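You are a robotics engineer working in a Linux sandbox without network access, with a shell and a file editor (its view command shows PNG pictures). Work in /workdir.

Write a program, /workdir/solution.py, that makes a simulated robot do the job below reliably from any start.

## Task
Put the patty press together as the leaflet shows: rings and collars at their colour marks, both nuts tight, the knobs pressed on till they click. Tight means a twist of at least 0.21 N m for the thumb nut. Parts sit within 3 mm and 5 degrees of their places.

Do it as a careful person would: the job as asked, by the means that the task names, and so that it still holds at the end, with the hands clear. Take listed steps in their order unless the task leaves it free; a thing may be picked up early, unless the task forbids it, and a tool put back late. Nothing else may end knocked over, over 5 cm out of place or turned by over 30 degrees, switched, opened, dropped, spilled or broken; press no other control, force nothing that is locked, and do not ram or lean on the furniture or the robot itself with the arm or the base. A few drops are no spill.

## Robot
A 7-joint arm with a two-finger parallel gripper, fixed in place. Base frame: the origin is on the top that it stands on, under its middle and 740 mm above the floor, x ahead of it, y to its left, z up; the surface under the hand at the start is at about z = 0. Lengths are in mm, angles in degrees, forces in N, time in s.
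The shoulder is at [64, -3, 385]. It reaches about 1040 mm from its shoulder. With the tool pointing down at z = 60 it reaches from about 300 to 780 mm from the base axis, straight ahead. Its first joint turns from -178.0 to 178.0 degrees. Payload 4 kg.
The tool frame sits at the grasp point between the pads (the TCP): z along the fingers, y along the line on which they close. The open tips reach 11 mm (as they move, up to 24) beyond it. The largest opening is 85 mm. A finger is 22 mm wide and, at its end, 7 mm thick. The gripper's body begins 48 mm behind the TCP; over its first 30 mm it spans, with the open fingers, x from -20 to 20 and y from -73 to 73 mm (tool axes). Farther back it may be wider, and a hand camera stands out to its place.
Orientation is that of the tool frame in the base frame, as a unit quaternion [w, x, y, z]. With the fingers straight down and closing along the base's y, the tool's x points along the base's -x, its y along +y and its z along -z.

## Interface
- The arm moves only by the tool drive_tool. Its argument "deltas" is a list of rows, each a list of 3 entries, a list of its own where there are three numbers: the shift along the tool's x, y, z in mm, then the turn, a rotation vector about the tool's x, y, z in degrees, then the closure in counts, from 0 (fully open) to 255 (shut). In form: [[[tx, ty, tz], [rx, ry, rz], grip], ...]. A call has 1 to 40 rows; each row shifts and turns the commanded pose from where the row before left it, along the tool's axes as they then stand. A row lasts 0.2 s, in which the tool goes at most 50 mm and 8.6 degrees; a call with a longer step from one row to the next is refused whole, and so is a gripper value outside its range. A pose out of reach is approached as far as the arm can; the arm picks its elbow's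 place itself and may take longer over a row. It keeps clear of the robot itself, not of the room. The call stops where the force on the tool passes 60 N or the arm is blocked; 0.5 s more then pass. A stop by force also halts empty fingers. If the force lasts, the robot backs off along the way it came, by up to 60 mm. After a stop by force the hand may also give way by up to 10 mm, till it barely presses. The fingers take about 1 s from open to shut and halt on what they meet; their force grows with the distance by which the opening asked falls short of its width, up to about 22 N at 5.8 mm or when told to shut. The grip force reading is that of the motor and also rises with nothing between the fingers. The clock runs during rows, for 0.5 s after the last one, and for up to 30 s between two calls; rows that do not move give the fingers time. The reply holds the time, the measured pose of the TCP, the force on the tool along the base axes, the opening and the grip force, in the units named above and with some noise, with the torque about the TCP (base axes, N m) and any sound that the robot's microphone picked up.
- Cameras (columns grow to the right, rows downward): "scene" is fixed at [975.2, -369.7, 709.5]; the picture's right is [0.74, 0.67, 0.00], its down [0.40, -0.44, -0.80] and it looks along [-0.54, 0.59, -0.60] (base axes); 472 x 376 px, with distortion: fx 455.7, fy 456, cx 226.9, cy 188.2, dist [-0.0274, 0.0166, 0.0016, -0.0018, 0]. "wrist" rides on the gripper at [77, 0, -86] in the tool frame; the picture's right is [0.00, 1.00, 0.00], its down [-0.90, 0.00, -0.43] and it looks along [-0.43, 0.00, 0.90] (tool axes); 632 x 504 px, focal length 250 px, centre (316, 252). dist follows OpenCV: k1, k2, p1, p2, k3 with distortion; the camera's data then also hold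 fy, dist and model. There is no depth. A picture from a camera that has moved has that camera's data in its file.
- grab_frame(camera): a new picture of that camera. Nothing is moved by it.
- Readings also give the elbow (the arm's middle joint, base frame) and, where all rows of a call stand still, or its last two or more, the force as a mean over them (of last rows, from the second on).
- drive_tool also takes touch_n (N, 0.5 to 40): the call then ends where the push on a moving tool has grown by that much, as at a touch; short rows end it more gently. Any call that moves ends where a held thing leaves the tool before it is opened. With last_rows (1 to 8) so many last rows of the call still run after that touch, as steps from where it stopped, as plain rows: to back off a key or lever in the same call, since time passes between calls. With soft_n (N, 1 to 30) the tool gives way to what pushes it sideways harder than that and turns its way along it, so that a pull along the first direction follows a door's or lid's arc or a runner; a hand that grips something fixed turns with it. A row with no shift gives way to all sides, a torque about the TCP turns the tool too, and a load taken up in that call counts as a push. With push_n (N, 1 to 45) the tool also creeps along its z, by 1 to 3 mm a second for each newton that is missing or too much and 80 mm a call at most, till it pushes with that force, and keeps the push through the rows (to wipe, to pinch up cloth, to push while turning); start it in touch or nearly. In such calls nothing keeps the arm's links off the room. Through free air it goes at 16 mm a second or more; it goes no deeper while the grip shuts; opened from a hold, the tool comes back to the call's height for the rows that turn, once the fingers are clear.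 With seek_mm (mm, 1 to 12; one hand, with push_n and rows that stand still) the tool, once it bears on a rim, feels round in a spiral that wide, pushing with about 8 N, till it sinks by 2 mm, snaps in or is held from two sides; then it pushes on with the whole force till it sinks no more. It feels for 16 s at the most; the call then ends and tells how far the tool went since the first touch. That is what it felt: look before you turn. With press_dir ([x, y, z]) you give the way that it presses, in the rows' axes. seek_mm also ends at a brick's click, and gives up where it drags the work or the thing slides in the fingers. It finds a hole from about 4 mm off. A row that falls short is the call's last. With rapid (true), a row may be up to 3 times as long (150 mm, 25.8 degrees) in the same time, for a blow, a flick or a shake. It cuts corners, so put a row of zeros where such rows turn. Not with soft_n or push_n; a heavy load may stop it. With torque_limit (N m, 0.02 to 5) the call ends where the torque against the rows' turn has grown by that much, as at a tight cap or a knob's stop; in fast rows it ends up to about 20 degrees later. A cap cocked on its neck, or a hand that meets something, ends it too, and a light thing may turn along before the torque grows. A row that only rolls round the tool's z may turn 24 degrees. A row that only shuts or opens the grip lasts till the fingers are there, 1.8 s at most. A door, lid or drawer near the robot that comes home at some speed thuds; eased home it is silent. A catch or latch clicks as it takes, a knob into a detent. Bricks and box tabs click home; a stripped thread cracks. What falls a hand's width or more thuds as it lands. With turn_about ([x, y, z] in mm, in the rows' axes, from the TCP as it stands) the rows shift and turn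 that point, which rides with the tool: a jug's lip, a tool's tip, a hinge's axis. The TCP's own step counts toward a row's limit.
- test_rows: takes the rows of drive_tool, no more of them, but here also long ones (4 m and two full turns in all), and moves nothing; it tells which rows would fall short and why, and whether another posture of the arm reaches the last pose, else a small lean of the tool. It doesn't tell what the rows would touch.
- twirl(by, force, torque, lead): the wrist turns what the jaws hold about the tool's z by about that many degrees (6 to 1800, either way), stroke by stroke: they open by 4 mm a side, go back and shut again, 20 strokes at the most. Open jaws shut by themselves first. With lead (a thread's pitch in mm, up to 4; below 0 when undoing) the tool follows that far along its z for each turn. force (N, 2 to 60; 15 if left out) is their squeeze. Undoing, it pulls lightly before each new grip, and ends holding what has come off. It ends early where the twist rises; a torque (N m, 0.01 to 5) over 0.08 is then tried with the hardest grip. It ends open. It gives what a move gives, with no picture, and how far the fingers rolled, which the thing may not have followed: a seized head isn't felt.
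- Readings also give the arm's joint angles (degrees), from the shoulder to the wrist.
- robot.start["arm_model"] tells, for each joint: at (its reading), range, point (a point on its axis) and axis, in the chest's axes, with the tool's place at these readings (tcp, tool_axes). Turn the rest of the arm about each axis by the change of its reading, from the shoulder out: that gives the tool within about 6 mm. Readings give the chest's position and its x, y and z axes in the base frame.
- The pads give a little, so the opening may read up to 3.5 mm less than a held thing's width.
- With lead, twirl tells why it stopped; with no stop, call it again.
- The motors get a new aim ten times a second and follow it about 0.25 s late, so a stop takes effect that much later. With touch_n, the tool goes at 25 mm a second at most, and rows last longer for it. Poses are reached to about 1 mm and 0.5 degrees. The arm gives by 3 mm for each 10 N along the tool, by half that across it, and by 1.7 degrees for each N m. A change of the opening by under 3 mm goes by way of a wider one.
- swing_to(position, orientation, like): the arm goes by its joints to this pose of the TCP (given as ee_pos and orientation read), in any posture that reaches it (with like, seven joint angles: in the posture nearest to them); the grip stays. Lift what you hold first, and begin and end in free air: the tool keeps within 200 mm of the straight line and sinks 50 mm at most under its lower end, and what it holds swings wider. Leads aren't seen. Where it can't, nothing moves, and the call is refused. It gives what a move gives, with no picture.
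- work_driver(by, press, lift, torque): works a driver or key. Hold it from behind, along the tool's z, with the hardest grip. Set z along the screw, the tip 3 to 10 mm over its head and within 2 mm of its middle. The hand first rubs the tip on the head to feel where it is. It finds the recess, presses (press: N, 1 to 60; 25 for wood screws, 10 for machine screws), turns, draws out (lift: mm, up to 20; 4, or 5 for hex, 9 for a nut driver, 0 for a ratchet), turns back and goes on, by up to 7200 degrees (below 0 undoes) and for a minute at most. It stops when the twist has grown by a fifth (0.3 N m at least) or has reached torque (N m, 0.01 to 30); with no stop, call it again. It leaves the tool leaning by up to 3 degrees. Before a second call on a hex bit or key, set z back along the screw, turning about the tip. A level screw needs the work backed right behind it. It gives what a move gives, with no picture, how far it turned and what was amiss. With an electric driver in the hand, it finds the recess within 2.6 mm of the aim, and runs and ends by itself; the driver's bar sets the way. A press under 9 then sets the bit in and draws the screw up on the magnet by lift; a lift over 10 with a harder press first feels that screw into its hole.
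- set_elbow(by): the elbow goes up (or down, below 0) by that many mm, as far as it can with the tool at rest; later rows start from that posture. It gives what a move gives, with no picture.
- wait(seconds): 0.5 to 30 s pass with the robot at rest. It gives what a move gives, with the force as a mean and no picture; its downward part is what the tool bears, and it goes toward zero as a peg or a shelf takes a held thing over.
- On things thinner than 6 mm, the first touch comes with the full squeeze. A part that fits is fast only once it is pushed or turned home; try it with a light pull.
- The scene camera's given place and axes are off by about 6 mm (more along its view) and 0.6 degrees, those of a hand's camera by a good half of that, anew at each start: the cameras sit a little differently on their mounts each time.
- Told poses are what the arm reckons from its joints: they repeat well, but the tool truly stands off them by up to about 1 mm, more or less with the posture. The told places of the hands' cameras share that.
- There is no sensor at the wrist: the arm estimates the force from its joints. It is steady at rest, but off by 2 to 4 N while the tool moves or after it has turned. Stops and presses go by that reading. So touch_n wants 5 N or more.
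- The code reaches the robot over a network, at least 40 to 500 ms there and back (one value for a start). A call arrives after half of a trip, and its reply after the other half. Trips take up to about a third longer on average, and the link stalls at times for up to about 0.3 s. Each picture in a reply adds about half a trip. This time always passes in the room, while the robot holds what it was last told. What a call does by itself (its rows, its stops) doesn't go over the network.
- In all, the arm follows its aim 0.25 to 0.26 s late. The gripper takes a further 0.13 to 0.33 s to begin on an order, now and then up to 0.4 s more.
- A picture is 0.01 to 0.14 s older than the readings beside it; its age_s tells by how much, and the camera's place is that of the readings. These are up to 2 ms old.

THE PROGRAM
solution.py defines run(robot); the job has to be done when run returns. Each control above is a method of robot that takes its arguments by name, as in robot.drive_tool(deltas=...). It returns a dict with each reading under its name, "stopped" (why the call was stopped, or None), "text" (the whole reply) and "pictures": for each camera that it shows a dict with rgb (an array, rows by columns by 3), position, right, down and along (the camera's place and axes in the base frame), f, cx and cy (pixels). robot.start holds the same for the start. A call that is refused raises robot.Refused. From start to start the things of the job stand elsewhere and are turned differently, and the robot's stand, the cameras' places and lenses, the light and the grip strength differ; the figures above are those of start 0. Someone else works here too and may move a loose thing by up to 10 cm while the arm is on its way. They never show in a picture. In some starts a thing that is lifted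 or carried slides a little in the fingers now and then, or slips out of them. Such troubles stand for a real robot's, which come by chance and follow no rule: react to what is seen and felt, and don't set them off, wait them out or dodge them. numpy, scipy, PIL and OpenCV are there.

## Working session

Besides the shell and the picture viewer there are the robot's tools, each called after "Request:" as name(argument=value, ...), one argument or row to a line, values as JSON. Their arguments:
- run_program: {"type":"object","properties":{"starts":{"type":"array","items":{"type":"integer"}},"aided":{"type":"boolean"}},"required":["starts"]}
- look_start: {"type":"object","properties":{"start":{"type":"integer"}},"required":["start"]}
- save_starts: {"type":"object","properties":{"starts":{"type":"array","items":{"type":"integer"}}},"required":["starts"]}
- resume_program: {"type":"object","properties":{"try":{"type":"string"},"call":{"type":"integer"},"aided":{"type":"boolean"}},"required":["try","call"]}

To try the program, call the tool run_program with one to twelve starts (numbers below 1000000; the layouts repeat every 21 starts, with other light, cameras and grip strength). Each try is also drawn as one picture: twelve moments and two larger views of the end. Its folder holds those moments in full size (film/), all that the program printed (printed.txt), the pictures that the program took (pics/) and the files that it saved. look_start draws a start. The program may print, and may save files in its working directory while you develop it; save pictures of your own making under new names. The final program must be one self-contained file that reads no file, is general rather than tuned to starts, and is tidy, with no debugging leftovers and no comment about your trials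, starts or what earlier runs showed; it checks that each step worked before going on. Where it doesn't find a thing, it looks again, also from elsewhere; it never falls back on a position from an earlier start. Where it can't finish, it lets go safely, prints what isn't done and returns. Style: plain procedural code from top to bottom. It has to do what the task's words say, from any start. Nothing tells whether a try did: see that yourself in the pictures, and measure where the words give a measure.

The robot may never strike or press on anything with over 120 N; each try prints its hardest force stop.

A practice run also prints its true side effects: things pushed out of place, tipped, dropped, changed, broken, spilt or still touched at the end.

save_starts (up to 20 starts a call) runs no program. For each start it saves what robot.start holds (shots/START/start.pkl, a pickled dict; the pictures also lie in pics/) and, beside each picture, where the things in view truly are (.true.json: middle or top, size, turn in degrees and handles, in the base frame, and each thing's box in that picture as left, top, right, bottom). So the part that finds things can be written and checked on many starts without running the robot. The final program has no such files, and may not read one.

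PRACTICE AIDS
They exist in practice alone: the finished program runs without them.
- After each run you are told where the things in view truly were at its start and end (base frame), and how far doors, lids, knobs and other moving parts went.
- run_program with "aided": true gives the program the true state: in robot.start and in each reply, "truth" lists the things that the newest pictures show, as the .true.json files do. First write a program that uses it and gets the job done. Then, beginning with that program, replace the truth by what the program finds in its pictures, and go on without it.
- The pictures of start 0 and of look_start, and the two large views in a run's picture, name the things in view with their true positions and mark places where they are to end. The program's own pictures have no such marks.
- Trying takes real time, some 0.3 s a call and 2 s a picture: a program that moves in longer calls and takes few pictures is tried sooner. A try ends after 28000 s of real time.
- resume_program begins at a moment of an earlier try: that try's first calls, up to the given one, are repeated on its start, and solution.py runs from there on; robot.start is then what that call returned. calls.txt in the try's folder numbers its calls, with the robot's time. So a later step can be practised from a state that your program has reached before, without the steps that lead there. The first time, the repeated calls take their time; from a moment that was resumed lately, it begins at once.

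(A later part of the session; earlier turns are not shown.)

```bash
cd /workdir && cat src/6_parts.py
```

```text
# ---------------------------------------------------------------- finding the parts

SEARCH_REACH = dict(ring=22, plunger=22, disc=22, sleeve=24, nut=16, knob=16, collar=16)
CONVINCING = 0.48


def unhidden(view, near=None, without=None):
    """The view without the robot, the base's marks and posts, and the other known parts."""
    return hiding(without_robot(view), [to_world(pose, piece) for kind, pose in bodies(without)
                                        if near is None or kind not in SHAPES or length(pose[0] - near) < 150
                                        for piece in convex_pieces(kind)])


@lru_cache(None)
def convex_pieces(kind):
    if kind == "base":
        return ([grid((x - 25, x + 25), (MARK_Y - 8, MARK_Y + 8), [BASE_SIZE[2]]) for x in STATIONS]
                + [grid((x - 4, x + 4), (-4, 4), (BASE_SIZE[2], POST_TOP)) for x in POSTS])
    if kind == "bridge":
        return [grid((-1, 1), (-1, 1), (0, 1)) * BRIDGE_SIZE]
    wall = SHAPES[kind]["wall"]
    return [np.vstack([circle(r, h, 6)[:, :3] for r, h in piece])
            for piece in ((wall[:2], wall[2:]) if kind == "plunger" else (wall,))]


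def best_views(views, place, without=None, most=5):
    """A few near views in which a place shows, from directions as different as can be."""
    views = [view for view in views if shows(view, place) and length(camera_of(view)[0] - place) < 650]
    chosen = []
    while views and len(chosen) < most:
        rays = np.array([camera_of(view)[0] - place for view in views])
        apart = [angle_between(unit(rays), unit(camera_of(view)[0] - place)) for view in chosen]
        merit = (10 + np.min(apart + [np.full(len(rays), 30)], 0)) / length(rays) ** 2
        view = unhidden(views.pop(merit.argmax()), place, without)
        if shows(view, place + circle(8, 0, 6)[:, :3]).mean() > 0.4:
            chosen.append(view)
    return chosen


def resting(kind, axes, middle, level):
    """The pose of a part with these axes that has its middle over a place and rests on a level."""
    place = middle - axes[:, 2] * height_of(kind) / 2
    return np.r_[place[:2], level - (np.vstack(convex_pieces(kind)) @ axes[2]).min()], axes


@lru_cache(None)
def attitudes(kind, leaning):
    """The ways for a part to be turned: standing and lying, and leaning too if asked for."""
    spacing = dict(plunger=9, sleeve=12, collar=30).get(kind, 22.5)
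    tilts = [0, LYING_TILT[kind]] + [180] * (kind in ("disc", "nut", "knob"))
    if leaning:
        tilts += [9, 18, 95, 111] if kind == "plunger" else list(np.arange(spacing, max(tilts) - 5, spacing))
    return [turn(UP * heading) @ turn([0, tilt, 0]) for tilt in sorted(set(tilts))
            for heading in np.linspace(0, 360, 1 + int(360 / spacing * np.sin(np.radians(tilt))), endpoint=False)
            if heading < 180 or tilt != 90 or kind not in SYMMETRIC]


def spots_below(view, level):
    """A square of places 4 mm apart under the camera, and which of them are near enough to judge."""
    eye = camera_of(view)[0]
    steps = np.arange(-450, 450, 4)
    spots = grid(eye[0] + steps, eye[1] + steps, [level]).reshape(len(steps), -1, 3)
    return spots, length(spots - eye) < 560


def likely_spots(view, kind, colour):
    """Places where the view shows the part's colour and edges that run all ways, best first."""
    spots, near = spots_below(view, 15)
    pixels = project(view, spots)
    field = view.field * view.clear[..., None]
    layers = cv2.GaussianBlur(np.dstack([field, length(field), view.colours[colour] & view.clear]), (0, 0), 1.5)
    size = (int(max(radius_of(kind), 14) / 4) * 2 + 3,) * 2
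    layers = cv2.GaussianBlur(cv2.blur(sample(layers, pixels) * near[..., None], size), (0, 0), 1.5)
    score = (layers[..., 2] - length(layers[..., :2])) * np.minimum(1, layers[..., 3] / 0.25) ** 2
    score *= 1 - 0.75 * sample(furniture_in(view), pixels)
    found = []
    while score.max() > 0.025 and len(found) < 70:
        i, j = np.unravel_index(score.argmax(), score.shape)
        found.append(spots[i, j])
        cv2.circle(score, (int(j), int(i)), SEARCH_REACH[kind] // 3, 0, -1)
    return found


def guess_bridge(view):
    """The best match for a long black bar in a view, as score and pose."""
    spots, near = spots_below(view, 27)
    black = (sample(view.colours["black"] & view.clear, project(view, spots)) * near).astype(np.float32)
    offsets = grid(*[np.arange(-160, 161, 4)] * 2, [0]).reshape(81, 81, 3)
    found = []
    for heading in range(0, 180, 3):
        x, y, _ = np.moveaxis(np.abs(offsets @ turn(UP * heading)) - BRIDGE_SIZE, -1, 0)
        bar, flanks = (x < 0) & (y < 0), (np.maximum(x, y) > 5) & (np.maximum(x, y) < 18)
        scores = cv2.filter2D(black, -1, bar / bar.sum() - flanks / flanks.sum(), borderType=cv2.BORDER_CONSTANT)
        found.append((scores.max(), (spots.reshape(-1, 3)[scores.argmax()] - 7 * UP, turn(UP * heading))))
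    return best_of(found)


def furniture_in(view):
    """The pixels on clutter that is too large to be a part."""
    taken = np.zeros((MAP_CELLS, MAP_CELLS), np.uint8)
    taken[cells_of(state.clutter)] = 1
    _, labels, stats, _ = cv2.connectedComponentsWithStats(cv2.dilate(taken, np.ones((4, 4))))
    labels = labels[cells_of(state.clutter)]
    tall = np.bincount(labels, state.clutter[:, 2] > 50, len(stats)) > 50
    x, y = project(view, state.clutter[(tall & (stats[:, 2:4].max(1) * CELL > 100))[labels]]).astype(int).T
    mask = np.zeros(view.clear.shape, np.uint8)
    mask[np.clip(y, 0, mask.shape[0] - 1), np.clip(x, 0, mask.shape[1] - 1)] = 1
    return cv2.erode(cv2.dilate(mask, np.ones((35, 35))), np.ones((21, 21)))


def guess_at(view, kind, colour, spot, turns):
    """The best match near a spot among these ways of turning the part, as score and pose."""
    eye = camera_of(view)[0]
    pace = 1.7 * (eye[2] - spot[2]) / view.focal
    shifts = grid(*[np.arange(-SEARCH_REACH[kind], SEARCH_REACH[kind], pace)] * 2, [0])
    found = []
    for axes in turns:
        pose = resting(kind, axes, spot, BOARD_TOP / 2)
        heart = to_world(pose, UP * 8) if kind == "plunger" else middle_of(kind, pose)
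        pose = pose[0] + on_level(view, project(view, spot), heart[2]) - heart, axes
        scores = match(view, kind, colour, pose, shifts)
        found.append((scores.max(), (pose[0] + shifts[scores.argmax()], axes)))
    return best_of(found)


def span_of(kind, pose):
    """The heights of a part's lowest and highest point."""
    heights = to_world(pose, np.vstack(convex_pieces(kind)))[:, 2]
    return heights.min(), heights.max()


def flipped(kind, pose):
    return compose(pose, (UP * height_of(kind), turn([180, 0, 0])))


def settle(views, kind, colour, guess):
    """Fits a loose part, and stands it flat on table, board or base where the views allow that.
    Returns support and pose."""
    free = fit(views, kind, guess, [4, 4, 4] + ([2, 2, 4] if kind == "bridge" else [12, 12, 12]), (4, 3, 3, 2, 1.5))
    flats = []
    for pose in (guess, free):
        vertical = UP * np.sign(pose[1][2, 2])
        tilt = angle_between(pose[1][:, 2], vertical)
        if tilt < (np.degrees(BOARD_TOP * 0.42 / radius_of(kind)) if kind in SHAPES else 1.5):
            middle, axes = middle_of(kind, pose), turn_onto(pose[1][:, 2], vertical) @ pose[1]
            low = max(middle[2] - height_of(kind) / 2, 0)
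            levels = [z for z in (0, BOARD_TOP, BASE_SIZE[2]) if abs(z - low) < 5.5 and (z < 14 or over_base(middle))]
            flats += [fit(views, kind, resting(kind, axes, middle, z), [4, 4, 0 if levels else 4, 0, 0, 4], (3, 2, 1.5))
                      for z in levels or [low]]
    score = support(views, kind, colour, free)
    flat = best_of([(support(views, kind, colour, flat), flat) for flat in flats] + [(0.0, free)])
    return flat if flat[0] > (0.8 if tilt < 7 else 0.9) * score else (score, free)


def over_base(place):
    return (np.abs(to_local(state.base, place)) < BASE_SIZE)[:2].all()


def standing_of(kind, score, pose):
    """Support weighed by how usual it is for a part to be turned like that."""
    tilt = angle_between(pose[1][:, 2], UP)
    tilt = min(tilt, 180 - tilt) if kind in SYMMETRIC else tilt
    usual = np.interp(tilt, (0, 0.1, 6, 9, 110, 130, 179.9, 180), (1, 0.83, 0.83, 0.93, 0.93, 0.8, 0.8, 0.88))
    return score * usual * (-4 < span_of(kind, pose)[0] < 26)


def pin_down(views, kind, colour, guess):
    """Searches round a guessed pose for the one that all views bear out best. Returns support and pose."""
    middle = middle_of(kind, guess)
    near = np.arange(-9, 9.1, 1.5)
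    if kind == "bridge":
        heading = heading_of(guess[1][:, 0])
        shifts = grid(np.arange(-30, 31, 3), 1.3 * near, (0, BOARD_TOP, BASE_SIZE[2], 20)) @ turn(UP * heading).T
        rounds = [[turn(UP * (heading + change)) for change in range(-3, 4)] + [guess[1]],
                  [turn(UP * (heading + change)) @ turn([0, pitch, 0]) @ turn([side, 0, 0]) for change in range(-6, 7, 2)
                   for pitch in (0, -4, 4, -9, 9, -15, 15, -22, 22) for side in (0, -25, 25, 90)]]
    else:
        shifts = grid(near, near, [0, 4, BOARD_TOP] + [BASE_SIZE[2]] * int(over_base(middle)))
        rounds = [[LEVEL, guess[1]], attitudes(kind, True)]
    best = 0.0, guess
    for turns in rounds:
        found = []
        for axes in turns:
            pose = resting(kind, axes, middle + (kind == "plunger") * 34 * (axes - guess[1])[:, 2], 0)
            scores = sum(match(view, kind, colour, pose, shifts) for view in views[:3])
            found.append((scores.max(), (pose[0] + shifts[scores.argmax()], axes)))
        found = [settle(views, kind, colour, pose) for _, pose in sorted(found, key=lambda entry: -entry[0])[:6]]
        best = max(found + [best], key=lambda entry: standing_of(kind, *entry))
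        if best[0] < 0.27 and (kind in SHAPES or not state.first_views) or best[0] > 0.6 and best[1][1][2, 2] > 0.999999:
            break
    return best


def missing():
    """Kind and colour of the parts whose places are not all known."""
    known = [(part.kind, part.colour) for part in state.loose + state.fitted]
    return [(kind, colour) for kind, colour, number in PARTS if known.count((kind, colour)) < number]


def right_way_up(views, kind, pose):
    """The pose, or the same upside down where the views favour that. A disc has a hole in its foot."""
    other = flipped(kind, pose)
    if kind in ("nut", "knob"):
        score, other = settle(views, kind, None, other)
        return other if score > 1.12 * support(views, kind, None, pose) else pose
    votes = 0.0
    for view in views if kind == "disc" else ():
        facing = dot(unit(camera_of(view)[0] - pose[0]), pose[1][:, 2])
        hole, face = (to_world(other if facing > 0 else pose, circle(r, 0, 2)[:, :3]) for r in (2.5, 9))
        if abs(facing) > 0.3 and shows(view, face).all():
            inner, outer = (sample(view.smooth, project(view, points)).mean() for points in (hole, face))
            votes += facing * np.clip(inner / outer - 0.83, -0.1, 0.1)
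    return other if votes < 0 else pose


def recognise(views, kind, colour, guess):
    """What is at a guessed pose, be it the guessed kind or its lookalike: kind, colour, support and pose."""
    score, pose = pin_down(views, kind, colour, guess)
    for plain, marked in LOOKALIKES.items():
        if kind == marked and score < CONVINCING:
            other = pin_down(views, plain, COLOURS[plain], guess)
            if other[0] > max(score, 0.4):
                kind, colour, (score, pose) = plain, COLOURS[plain], other
        if kind == plain and score > 0.4:
            other = pin_down(views, marked, COLOURS[marked], pose)
            if other[0] > (max(0.4, 0.68 * score) if (plain, colour) in missing() else 0.28):
                return marked, COLOURS[marked], max(other[0], (3 * score + other[0]) / 4), other[1]
    return kind, colour, score, pose


def is_new(kind, score, pose):
    """Whether the first views of the table show no such thing at this pose."""
    earlier = best_views(state.first_views, middle_of(kind, pose))
    return bool(earlier) and support(earlier, kind, None, pose) < 0.55 * score


def identify(views, kind, colour, guess):
    """Takes a guess up among the loose parts if the views bear it out. Less will do where it has newly appeared."""
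    views = best_views(views, to_world(guess, UP * 8))
    if len(views) < 2 or length(middle_of(kind, guess)[:2] - SHOULDER[:2]) > 900:
        return
    kind, colour, score, pose = recognise(views, kind, colour, guess)
    if score > CONVINCING - 0.1 and (kind, colour) in missing():
        on_furniture = np.mean([sample(furniture_in(view), project(view, to_world(pose, UP * 8))) for view in views])
        doubt = 0.15 * on_furniture ** 2 + (0.04 if len(views) < 3 else -0.1 * is_new(kind, score, pose))
        if standing_of(kind, score, pose) > CONVINCING + doubt:
            pose = right_way_up(views, kind, pose)
            state.loose.append(SimpleNamespace(kind=kind, colour=colour, pose=pose, views=views, score=score))
            drop_parts_from_clutter()


def pick_out(views, fresh, depth):
    """Looks for the missing parts in the fresh views. Only at the depth likeliest spots
    of each view are they also tried lying."""
    for kind, colour in missing():
        guesses = []
        for view in map(unhidden, fresh):
            if kind == "bridge":
                guesses.append(guess_bridge(view))
                continue
            for rank, spot in enumerate(likely_spots(view, kind, colour)):
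                guesses.append(guess_at(view, kind, colour, spot, attitudes(kind, False) if rank < depth else [LEVEL]))
        tried = [np.full(3, np.inf)]
        for score, guess in sorted(guesses, key=lambda entry: -entry[0]):
            place = middle_of(kind, guess)
            if score > 0.24 and len(tried) < 8 + 2 * depth and (kind, colour) in missing() and length(tried - place).min() > 5:
                tried.append(place)
                identify(views, kind, colour, guess)


def forget(part):
    state.loose = [other for other in state.loose if other is not part]
    state.fitted = [other for other in state.fitted if other is not part]


def recalibrate(views):
    """Betters the camera's calibration with the parts that stand upright."""
    parts = [part for part in state.loose if part.kind in SHAPES and part.pose[1][2, 2] > 0.999999]
    things = [("base", state.base, [3, 3, 0, 0, 0, 1])] + [(part.kind, part.pose, [3, 3, 0, 0, 0, 0]) for part in parts]
    state.base, *poses = calibrate(views, things)
    for part, pose in zip(parts, poses):
        part.pose = pose


def showing(view, part, pose):
    """Support for a known part. From near, gloss and shade can hide that it is black or pale."""
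    return support([view], part.kind, part.colour if part.colour in MARK_COLOURS else None, pose)


def share_shown(view, part):
    return shows(view, model(part.kind, part.pose, camera_of(view)[0])[0]).mean()


def forget_the_moved(view):
    """Forgets the loose parts whose places a view shows well, but not the parts."""
    for part in state.loose:
        if length(part.pose[0] - camera_of(view)[0]) < 400 and share_shown(view, part) > 0.8:
            bare = unhidden(view, part.pose[0], part)
            if share_shown(bare, part) > 0.8 and showing(bare, part, fit([bare], part.kind, part.pose, [2] * 3 + [0] * 3)) < 0.3:
                forget(part)


def search(wanted, views, near=None, patience=16):
    """Looks from one place after another until none of the wanted kinds and colours is missing.
    What has been found is measured again with the later views, and struck off if they belie it."""
    known = {id(part): part for part in state.loose}
    forget_the_moved(views[-1])
    pick_out(views, views[::2], 3 if near is None else 20)
    for count in range(1, patience + 2):
        if not set(wanted) & set(missing()) or count % 4 == 1:
            for part in [part for part in state.loose if id(part) not in known]:
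                forget(part)
                identify(views, part.kind, part.colour, part.pose)
            pick_out(views, views[-8::2] if count > 4 else [], 8 * count)
        if not set(wanted) & set(missing()) or count > patience:
            return
        close = near is not None and count < 6
        centres = [near] if close else [pose[0] for _, pose in bodies()] + state.visited
        travel(best_lookout(centres, 25 + 15 * count if close else 100, [view.tool for view in views[::2]]))
        views += look_twice()
        if state.first_views:
            forget_the_moved(views[-1])
        else:
            recalibrate(views[::2])
        pick_out(views, views[-1:], 20 if close else 4)
```

```bash
cd /workdir && cat src/7_planning.py; cat src/9_run.py
```

```text
# ---------------------------------------------------------------- choosing a grip

# Width, middle of the wall that can be gripped, height of a grip from above, and its depth in the fingers.
GRIPS = dict(disc=(46, 5.5, 7, 4), ring=(56, 16, 24, 8), plunger=(10, 35, 68, 10), sleeve=(20, 29, 48, 10),
             bridge=(32, 5, 5, 5), nut=(29.3, 10, 11, 5), collar=(22, 7, 9, 5), knob=(30.5, 17.5, 17.5, 6.5))

# Parts that can also be gripped across two flat faces when they lie on their side.
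THICKNESS = dict(disc=11, plunger=10, bridge=10, ring=32, collar=14)
PLAY = 12
LEANS = (0, 7, 15, 24, 34, 45, 55, 65, 77, 90, 103, 115, 125, 135, 146, 165, 180)
OUT_OF_THE_QUESTION = 150


@lru_cache(None)
def grips(kind):
    """The ways to grip a part, easiest first. pose is the tool's in the part's axes, lean its angle
    from the part's axis, and pad the middle of the grip in the tool's axes."""
    width, middle, height, depth = GRIPS[kind]
    holds = []
    for lean, along in product({side * lean for lean in LEANS for side in (1, -1)}, range(-24, 37, 12)):
        level = middle + (height - middle) * np.cos(np.radians(lean)) + along
        if along == 0 or middle > 25 and 15 < level < height + 6:
            holds.append((abs(lean) / 3.5 + abs(along) / 3, abs(lean), width, UP * level, turn([0, lean, 0])))
    if kind in THICKNESS:
        holds.append((40, 90, THICKNESS[kind], np.array([0, 5 - radius_of(kind), THICKNESS[kind] / 2]), turn([90, 0, 0])))
    found = []
    for (cost, lean, span, contact, axes), less, aside in product(holds, (0, 0.5, 1), (0, -5, 5, -8, 8)):
        axes, pad = axes @ pointing_down(0), np.array([aside, 0, tip_depth(span) - depth + less * (depth - 1.5)])
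        found.append(SimpleNamespace(cost=cost + 5 * less ** 2 + 3 * less + abs(aside) ** 3 / 50, lean=lean,
                                     width=span, pad=pad, pose=(contact - axes @ pad, axes)))
    return sorted(found, key=lambda grip: grip.cost)


def spun(kind, pose):
    """All the poses at which a part is just as it is at this one."""
    ends = [pose, flipped(kind, pose)] if kind in SYMMETRIC else [pose]
    return stacked([(place, axes @ turn(UP * angle)) for place, axes in ends
                    for angle in range(0, 360, 180 if kind == "bridge" else 9)])


def way_out(place, axes):
    """The shift, square to the fingers, that takes what is at this place clear of the robot's plate."""
    away = (place - np.clip(place, STAND[0] + 40, STAND[1] - 40)) * [1, 1, 0]
    away = unit(away) * np.maximum(42 - length((place - np.clip(place, *STAND))[..., None, :2]), 0)
    return away - axes[..., 1] * dot(axes[..., 1], away)[..., None]


def reaching(maps, kind, poses, grip):
    """What it costs the arm to hold a part at each of these poses with this grip, coming from above,
    and its postures over them at the height of travel."""
    places, axes = carried(poses, grip.pose[0][None])[:, 0], poses[1] @ grip.pose[1]
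    slant, skew = angle_between(axes[:, :, 2], -UP), np.abs(axes[:, 2, 1])
    cost = np.where((slant < 66.5) & (skew < 0.6), (skew / 0.2) ** 2 + (np.maximum(slant - 35, 0) / 6) ** 2, np.inf)
    body, tips = carried(poses, np.vstack(convex_pieces(kind))), hand_points(grip.width, 3.0)
    hand = np.vstack([hand_points(grip.width + PLAY, 4.0), tips[tips[:, 2] == tips[:, 2].max()]])
    cost += np.interp((axes[:, 2] @ hand.T).min(1) + places[:, 2], (0, 0.5, 2.5), (OUT_OF_THE_QUESTION, 8, 0))
    out, joints = way_out(body.mean(1), axes), np.zeros((len(cost), 7))
    keep = cost < OUT_OF_THE_QUESTION
    if keep.any():
        tools = places[keep], axes[keep]
        beyond = np.maximum(hand_overreach(tools) - overreach(body[keep]).max(1), 0)
        cost[keep] += crowding(maps, carried(tools, hand), out.any()) + np.minimum((beyond / 8) ** 2, beyond * 0.8)
        if out.any():
            points = carried(raised(tools, 15), np.vstack([hand, to_local(grip.pose, surface(kind))]))
            cost[keep] += crowding(maps, points + out[keep, None])
        keep = cost < OUT_OF_THE_QUESTION
    if keep.any():
        lifts = np.linspace(0, TRAVEL_HEIGHT - body[..., 2].min(), 3)[:, None]
        every, strain = postures(raised((places[keep] + out[keep] * (lifts[..., None] > 0), axes[keep]), lifts))
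        strain = strain.max(0) + np.maximum(np.ptp(every, axis=0).max(-1) - 45, 0)
        cost[keep] += strain.min(1)
        joints[keep] = every[-1, np.arange(len(strain)), strain.argmin(1)]
    return cost, joints


def way_cost(start, goal):
    return np.abs(goal - start).max(-1) / 60


def best_move(parts, targets, most_lean=180, bound=OUT_OF_THE_QUESTION):
    """The easiest way to pick one of these parts up so that it can be put at one of the target poses.
    None if all ways cost more than the bound."""
    best = None
    for part in parts:
        maps, poses = height_maps(part), spun(part.kind, part.pose)
        tilts = [angle_between(axes[:, :, 2], UP) for _, axes in (poses, targets)]
        for grip in grips(part.kind):
            if grip.lean > most_lean or grip.cost > bound - 2 or max(np.abs(t - grip.lean).min() for t in tilts) > 66:
                continue
            picks, joints = reaching(maps, part.kind, poses, grip)
            picks += grip.cost + way_cost(state.joints, joints)
            picks += sum(25 * np.exp(-length(joints - tried) / 40) for tried in state.tried[:-1])
            if picks.min() < bound - 2:
                puts, ends = reaching(maps, part.kind, targets, grip)
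                picks += (puts + way_cost(joints[:, None], ends)).min(1)
                k = picks.argmin()
                if picks[k] < bound - 1:
                    bound = picks[k]
                    best = SimpleNamespace(cost=bound, part=part, pose=(poses[0][k], poses[1][k]), grip=grip,
                                           joints=joints[k], targets=targets)
    return best


def best_put(targets):
    """The posture from which the held part is best put at one of the target poses, and that pose; or None."""
    grip = SimpleNamespace(width=state.held.grip.width, pose=invert(state.held.pose))
    cost, joints = reaching(height_maps(), state.held.kind, targets, grip)
    k = (cost + way_cost(state.joints, joints)).argmin()
    return (joints[k], (targets[0][k], targets[1][k])) if cost[k] < OUT_OF_THE_QUESTION else None


def free_spots(kind, tilt):
    """Poses for a part just above the bare table, in easy reach and as far from all else as can be."""
    room = cv2.distanceTransform((height_maps()[2] == 0).astype(np.uint8), cv2.DIST_L2, 5) * CELL
    spots = SHOULDER * [1, 1, 0] + grid(np.arange(-640, 641, 10), np.arange(-640, 641, 10), [0])
    room = np.minimum(room[cells_of(spots)], stand_gap(spots + UP * STAND[1, 2]) - 30)
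    merit = (np.minimum(room, 150 if kind == "bridge" else 75) - overreach(spots, state.border)
             - np.abs(length(spots - SHOULDER * [1, 1, 0]) - 380) / 5 - length(spots - state.base[0]) / 20)
    spins = [0] if not tilt else [90, 270] if kind == "bridge" else [0, 90, 180, 270]
    turns = [turn(UP * heading) @ turn([0, tilt, 0]) @ turn(UP * spin) for heading in range(0, 360, 15) for spin in spins]
    poses = []
    while not poses or len(poses) < 3 * len(turns) and room[merit.argmax()] > (140 if kind == "bridge" else 45):
        spot = spots[merit.argmax()]
        poses += [resting(kind, axes, spot, 3) for axes in turns]
        merit[length(spots - spot) < 90] = -np.inf
    return stacked(poses)


# ---------------------------------------------------------------- the job

def begin(robot):
    vars(state).clear()
    vars(state).update(robot=robot, random=np.random.default_rng(0), mount=CAMERA_MOUNT, heard="", grip=0,
                       base=None, marks=MARK_COLOURS, loose=[], fitted=[], held=None, visited=[], first_views=[], tried=[], area=None, border=45,
                       clutter=np.zeros((0, 3)), board_votes=np.zeros((MAP_CELLS, MAP_CELLS), np.float32))
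    note(robot.start)
    state.aim, state.start = state.tool, state.tool[0]


def steps_left():
    """Kind, colour and place along the base of the parts that are not fitted yet, in the leaflet's order."""
    marked = list(zip(state.marks, STATIONS))
    steps = ([("disc", "pale", x) for x in STATIONS] + [("ring", colour, x) for colour, x in marked]
             + [("plunger", "steel", x) for x in STATIONS] + [("sleeve", "pale", x) for x in POSTS]
             + [("bridge", "black", 0)] + [("nut", "black", x) for x in POSTS]
             + [("collar", colour, x) for colour, x in marked] + [("knob", "black", x) for x in STATIONS])
    return [(kind, colour, x) for kind, colour, x in steps if not fitted_at(kind, x)]


def assemble():
    while steps_left():
        part = put_in(*steps_left()[0])
        if part.kind == "nut":
            tighten(part)
        if part.kind == "knob":
            press_home(part)


def run(robot):
    begin(robot)
    try:
        views = measure_base()
        search(missing(), views, patience=10)
        state.first_views, state.area = views, free_area()
        assemble()
        print("The press is put together.")
    except (RuntimeError, robot.Refused) as trouble:
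        print(f"Not done: {trouble}. Still to be fitted:", ", ".join(kind for kind, _, _ in steps_left()) or "nothing")
    put_aside()
    drive(raised(state.aim, 70))
```

```bash
cd /workdir && cat src/8_handling.py
```

```text
# ---------------------------------------------------------------- picking up and putting down

# Heights of a part's foot where it begins to go on, and where it comes to rest.
HEIGHTS = dict(disc=(21, 14), ring=(25, 14), plunger=(46, 25), sleeve=(97, 14),
               bridge=(109, 72), nut=(97, 89.6), collar=(109, 82), knob=(109, 98))
STILL_THERE = 0.36
TOUCH = 8

# The tilts at which a part may be set down on its way to standing upright.
TILTS = (0, 40, 60, 72, 82, 90, 105, 180)


def sight_again(part):
    """Measures a loose part from where the hand is, unless the robot hides it, and forgets it if it is gone.
    Returns whether it still lies as was thought."""
    view, before = unhidden(look(), part.pose[0], part), part.pose
    if share_shown(view, part) < 0.3:
        return True
    pose = fit([view], part.kind, before, [3, 3, 1, 2, 2, 2], (7, 5, 4, 3, 2, 1.5))
    part.views = [view] + part.views[:3]
    pose = right_way_up(part.views, part.kind, settle(part.views, part.kind, None, pose)[1])
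    part.pose = fit([view], part.kind, pose, [2, 2, 0, 0, 0, 1])
    part.score = showing(view, part, part.pose)
    if part.score < STILL_THERE or length(middle_of(part.kind, part.pose) - middle_of(part.kind, before)) > 9:
        forget(part)
        return False
    return angle_between(part.pose[1][:, 2], before[1][:, 2]) < 9


def holding():
    return state.held is not None and -4.5 < state.opening - state.held.grip.width < 2.5


def held_pose():
    return compose(state.tool, state.held.pose)


def measure_held(view, guess, freedom):
    """Fits the held part to a view. Returns its support and its pose in the tool's axes."""
    pose = fit([view], state.held.kind, compose(view.tool, guess), freedom, frame=view.tool[1])
    return showing(view, state.held, pose), compose(invert(view.tool), pose)


def follow_held(view):
    """Finds out whether and how the held part has slid in the fingers. Returns whether it shows in them.
    Its distance from the camera is uncertain by a few mm, so within that it is taken to have slid straight down."""
    part, before = state.held, state.held.pose
    score, pose = measure_held(view, before, [1, 0.3, 0, 0, 0, 0.3])
    if score < 0.72 * part.score or length(pose[0] - before[0]) > 0.7:
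        shifts = grid(np.arange(-12, 12, 0.8), [0], np.arange(-12, 20, 0.8))
        guesses, found = [], [(score, pose)]
        for swung in range(-60, 61, 3):
            place, axes = nudged(before, part.grip.pad, np.array([0, 0, 0, 0, swung, 0]))
            scores = match(view, part.kind, part.colour, compose(view.tool, (place, axes)), shifts @ view.tool[1].T)
            guesses.append((scores.max() - abs(swung) / 600 + (swung == 0), (place + shifts[scores.argmax()], axes)))
        for (_, guess), give in product(sorted(guesses, key=lambda entry: -entry[0])[:4], (0, 4)):
            found.append(measure_held(view, guess, [4, 0.3, 4, 0, give, 0.3]))
        doubt = 0.92 if part.kind in ("bridge", "plunger", "sleeve") else 0.82
        score, pose = max(found, key=lambda entry: entry[0] * (doubt if dot(entry[1][1][:, 2], before[1][:, 2]) < 0.99999 else 1))
        ray, vertical = unit(middle_of(part.kind, pose) - state.mount[0]), view.tool[1][2]
        across = ray - vertical * dot(ray, vertical)
        pose = pose[0] + ray * np.clip(dot(before[0] - pose[0], across) / (dot(across, across) + 0.02), -4, 4), pose[1]
        part.score = score
    part.pose = pose
    return score > 0.3


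def pick_up(move):
    """Goes to a loose part, measures it on the way down, grips it and lifts it. Returns whether it is held."""
    part, grip = move.part, move.grip
    part.pose, part.grip = move.pose, grip
    state.tried.append(move.joints)
    if not (travel(move.joints) and sight_again(part)):
        return False
    state.grip = counts_for(grip.width + PLAY)
    place, axes = compose(part.pose, grip.pose)
    back = UP - axes[:, 1] * axes[2, 1]
    over = span_of(part.kind, part.pose)[1] + 10 - to_world((place, axes), hand_points(grip.width, 12.0))[:, 2].min()
    before = place + back * over / back[2] + way_out(middle_of(part.kind, part.pose), axes), axes
    if not (drive(before, 20) and sight_again(part)):
        return False
    state.visited.append(part.pose[0])
    forget(part)
    goal = compose(part.pose, grip.pose)
    if not drive(goal, 4, touch_n=TOUCH):
        if length(state.tool[0] - goal[0]) > 3:
            return False
        drive(raised(state.aim, 1.5))
    set_opening(0)
    place, axes = invert(grip.pose)
    state.held, part.views = part, []
    part.pose = np.where([True, False, True], to_local(state.tool, part.pose[0]), place), axes
    if not holding():
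        return False
    leaning = abs(move.pose[1][2, 2]) < 0.99
    part.score, part.pose = measure_held(look(), part.pose, [2, 0.5, leaning, 0, 4 * leaning, 1])
    return rise() and holding()


def let_go():
    set_opening(state.held.grip.width + PLAY)
    state.held = None


def tool_for(pose):
    """Where the tool has to be for the held part to be at a pose."""
    return compose(pose, invert(state.held.pose))


def is_over(pose):
    """Whether the held part only has to go down, more or less, to come to a pose."""
    place, axes = tool_for(pose)
    return length((place - state.aim[0])[:2]) < 7 and length(turn_vector(axes @ state.aim[1].T)) < 5


def set_down(targets):
    """Puts the held part on the table at one of these poses. Returns whether it was let go there."""
    for _ in range(2):
        way = best_put(targets)
        if not (way and travel(way[0]) and holding()):
            return False
        follow_held(look())
        if is_over(way[1]):
            break
    if not drive(tool_for(raised(way[1], 15)), 20):
        return False
    drive(tool_for(raised(way[1], -10)), 2, touch_n=6)
    let_go()
    return True


def put_aside():
    """Empties the hand without letting anything fall, and lifts it."""
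    rise()
    if not any(holding() and set_down(free_spots(state.held.kind, tilt)) for tilt in TILTS) and holding():
        drive(raised(state.aim, -span_of(state.held.kind, held_pose())[0] - 5), 4, touch_n=6)
    if state.held:
        let_go()
    rise()


def find_again(part, place):
    """Looks round a place for a part that is no longer where it was known to be."""
    if (part.kind, part.colour) in missing():
        set_opening(70)
        search([(part.kind, part.colour)], look_twice(), place)


# ---------------------------------------------------------------- putting parts on the base

def follow_base(view):
    """Measures the base anew in a view. Returns whether it shows there."""
    others = bodies()[1:] + ([(state.held.kind, held_pose())] if state.held else [])
    bare = hiding(without_robot(view), [to_world(pose, piece) for kind, pose in others for piece in convex_pieces(kind)])
    pose = fit([bare], "base", state.base, [2, 2, 0, 0, 0, 0.5], (5, 3, 2, 1.5))
    if support([bare], "base", None, pose) < STILL_THERE:
        score, pose, marks = base_in(view)
        if score < 0.3 or marks != state.marks:
            return False
    state.base = pose
    return True


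def find_base_again():
    looked_from = [state.tool]
    for _ in range(8):
        travel(best_lookout([state.base[0]], 60, looked_from))
        looked_from.append(state.tool)
        if follow_base(look()):
            return
    raise RuntimeError("the base is no longer to be seen")


def fitted_at(kind, x):
    return next((part for part in state.fitted if part.kind == kind and abs(part.pose[0][0] - x) < 20), None)


def seat_of(kind, x):
    """Where a part belongs, in the base's axes. It is centred on the part that guides it."""
    guide = fitted_at(dict(ring="disc", plunger="ring", knob="collar").get(kind), x)
    return np.r_[guide.pose[0][:2] if guide else [x, 0], HEIGHTS[kind][1]], LEVEL


def seats(kind, x):
    return spun(kind, compose(state.base, seat_of(kind, x)))


def carry_over(x):
    """Carries the held part to above its place. Returns its pose there in the base's axes, or None."""
    for attempt in range(4):
        way = best_put(seats(state.held.kind, x))
        if not (way and travel(way[0]) and holding()):
            return None
        seat, view = compose(invert(state.base), way[1]), look()
        if not follow_held(view):
            return None
        if not follow_base(view) and attempt < 2:
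            find_base_again()
        if is_over(compose(state.base, seat)):
            return seat
        rise()
    return None


def lower_until_touch(level):
    """Lowers the held part until it bears on something. Returns the height of its foot."""
    drive(raised(state.aim, level - held_pose()[0][2] - 10), 2.2, touch_n=TOUCH)
    return held_pose()[0][2]


def insert(x):
    """Carries the held part to its place and lowers it home. Returns whether it got there.
    A nut or knob that will not go on is taken to be upside down."""
    entry, home = HEIGHTS[state.held.kind]
    seat = carry_over(x)
    if not (seat and drive(tool_for(raised(compose(state.base, seat), entry + 9 - home)), 20)):
        return False
    for attempt in range(3):
        view = look()
        follow_base(view)
        if not (holding() and follow_held(view) and drive(tool_for(raised(compose(state.base, seat), entry + 5 - home)), 10)):
            return False
        state.heard = ""
        height = lower_until_touch(home)
        if height > home + 3.5 and holding() and "snap" not in state.heard:
            press(12, seek_mm=3 + attempt)
            drive(raised(state.aim, 3))
            height = lower_until_touch(home)
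        if holding() and (home - 6 < height < home + 3.5 or "snap" in state.heard):
            return True
        drive(raised(state.aim, max(entry - height, 0) + 9), 6)
    if state.held.kind in ("nut", "knob"):
        state.held.pose = flipped(state.held.kind, state.held.pose)
    return False


def press(force, **options):
    """Pushes straight down with a force."""
    note(state.robot.drive_tool(deltas=[[[0, 0, 0], [0, 0, 0], state.grip]] * 8, push_n=force,
                                press_dir=(-UP @ state.aim[1]).tolist(), **options))
    state.aim = state.tool[0], state.aim[1]


def check_fitted(part, tolerance=3.0):
    """Looks whether a part sits at its place on the base, and measures it."""
    view, before = look(), part.pose
    follow_base(view)
    pose = fit([view], part.kind, compose(state.base, part.pose), [1.5, 1.5, 0, 0, 0, 0])
    part.pose, part.score = compose(invert(state.base), pose), showing(view, part, pose)
    return part.score > 0.3 and length(part.pose[0] - before[0]) < tolerance


def loose_parts(kind, colour):
    return [part for part in state.loose if (part.kind, part.colour) == (kind, colour)]


def next_move(parts, targets):
    """How to get one of these parts to a target pose. One that cannot go there as it lies is first set down
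    at a free spot, as nearly upright as can be."""
    kind = parts[0].kind
    move = best_move(parts, targets, 35 if kind == "bridge" else 25)
    bound = move.cost - 25 if move else np.inf
    for tilt in TILTS:
        if bound > 25 + tilt:
            other = best_move(parts, free_spots(kind, tilt), bound=min(bound - tilt, OUT_OF_THE_QUESTION))
            if other:
                move, bound = other, other.cost + tilt
    return move


def make_room(part):
    """A move that takes a part's nearest neighbour away, or None."""
    near = [other for other in state.loose if other is not part and length(other.pose[0] - part.pose[0]) < 150]
    near.sort(key=lambda other: length(other.pose[0] - part.pose[0]))
    return next(filter(None, (best_move([other], free_spots(other.kind, 0)) for other in near)), None)


def put_in(kind, colour, x):
    """Fetches a part, puts it at its place and makes sure that it sits there."""
    out_of_reach, state.tried = 0, []
    for _ in range(14):
        if not loose_parts(kind, colour):
            search([(kind, colour)], look_twice())
        parts = loose_parts(kind, colour)
        if not parts:
            raise RuntimeError(f"no {colour} {kind} was found")
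        targets = seats(kind, x)
        move = next_move(parts, targets) or out_of_reach and make_room(parts[0])
        if not move:
            out_of_reach += 1
            travel(best_lookout([parts[0].pose[0]], 25, [state.tool]))
            forget(parts[0])
            find_again(parts[0], parts[0].pose[0])
            continue
        part = move.part
        if pick_up(move) and (insert(x) if move.targets is targets else set_down(move.targets)) and state.held:
            let_go()
            part.pose = seat_of(kind, x)
            state.fitted.append(part)
            rise()
            if check_fitted(part):
                return part
            forget(part)
        put_aside()
        find_again(part, state.tool[0])
    raise RuntimeError(f"the {colour} {kind} could not be put at its place")


# ---------------------------------------------------------------- nuts and knobs

PITCH, NUT_HOME = 1.25, 82


def roll(angle, advance, opening):
    """Sets the fingers, then turns the hand about its own axis while it advances along it."""
    state.grip, count = counts_for(opening), int(abs(angle) / 24) + 1
    rows = [[[0, 0, 0], [0, 0, 0], state.grip]] + [[[0, 0, advance / count], [0, 0, angle / count], state.grip]] * count
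    stopped = note(state.robot.drive_tool(deltas=rows))["stopped"]
    state.aim = state.tool if stopped else compose(state.aim, (UP * advance, turn(UP * angle)))
    return not stopped


def come_over(part, grip, wrist_angle):
    """Takes the hand to above a fitted part and measures that. Returns the tool's pose for the grip, or None."""
    poses = spun(part.kind, compose(state.base, part.pose))
    cost, joints = reaching(height_maps(part), part.kind, poses, grip)
    k = (cost + np.abs(joints[:, 6] - wrist_angle) / 10).argmin()
    if cost[k] < OUT_OF_THE_QUESTION and travel(joints[k]) and check_fitted(part):
        return compose((to_world(state.base, part.pose[0]), poses[1][k]), grip.pose)
    return None


def tighten(nut):
    """Runs a nut down with a light grip in long strokes, then pulls it tight."""
    to_go = (nut.pose[0][2] - NUT_HOME) / PITCH * 360
    for _ in range(4):
        goal = come_over(nut, grips("nut")[0], -20)
        if not goal:
            continue
        state.grip = counts_for(39)
        drive(raised(goal, 16), 20)
        drive(goal, 4, touch_n=TOUCH)
        while roll(-min(300, (150 - state.joints[6]) / 0.76), 0, 39) and to_go > 20:
            stroke = np.clip((88 - state.joints[0]) / 0.22, 60, min(to_go, 300))
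            roll(stroke, stroke / 360 * PITCH, 26)
            to_go -= stroke
        for torque, most in ((0.3, 540), (0.26, 120), (0.235, 120)):
            stopped = note(state.robot.twirl(by=most, force=60, torque=torque, lead=PITCH))["stopped"]
            state.aim, state.grip = state.tool, counts_for(state.opening)
            tight = "rose to the torque" in (stopped or "")
            if tight:
                break
        rise()
        nut.pose = np.r_[nut.pose[0][:2], NUT_HOME + to_go / 360 * PITCH * (not tight)], LEVEL
        if check_fitted(nut, 2.0) and tight:
            return
    raise RuntimeError("a nut could not be tightened")


def press_home(knob):
    """Presses on a knob with the shut fingers, unless it has clicked already."""
    on_top = SimpleNamespace(width=0, pose=(UP * (height_of("knob") + tip_depth(0) + 12), pointing_down(0)))
    for force in (25, 35, 45):
        goal = "snap" not in state.heard and come_over(knob, on_top, state.joints[6])
        if goal:
            set_opening(0)
            drive(goal, 20)
            drive(raised(goal, -16), 2.2, touch_n=TOUCH)
            press(force)
            rise()
            set_opening(50)
    if "snap" not in state.heard:
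        raise RuntimeError("a knob has not clicked")
```

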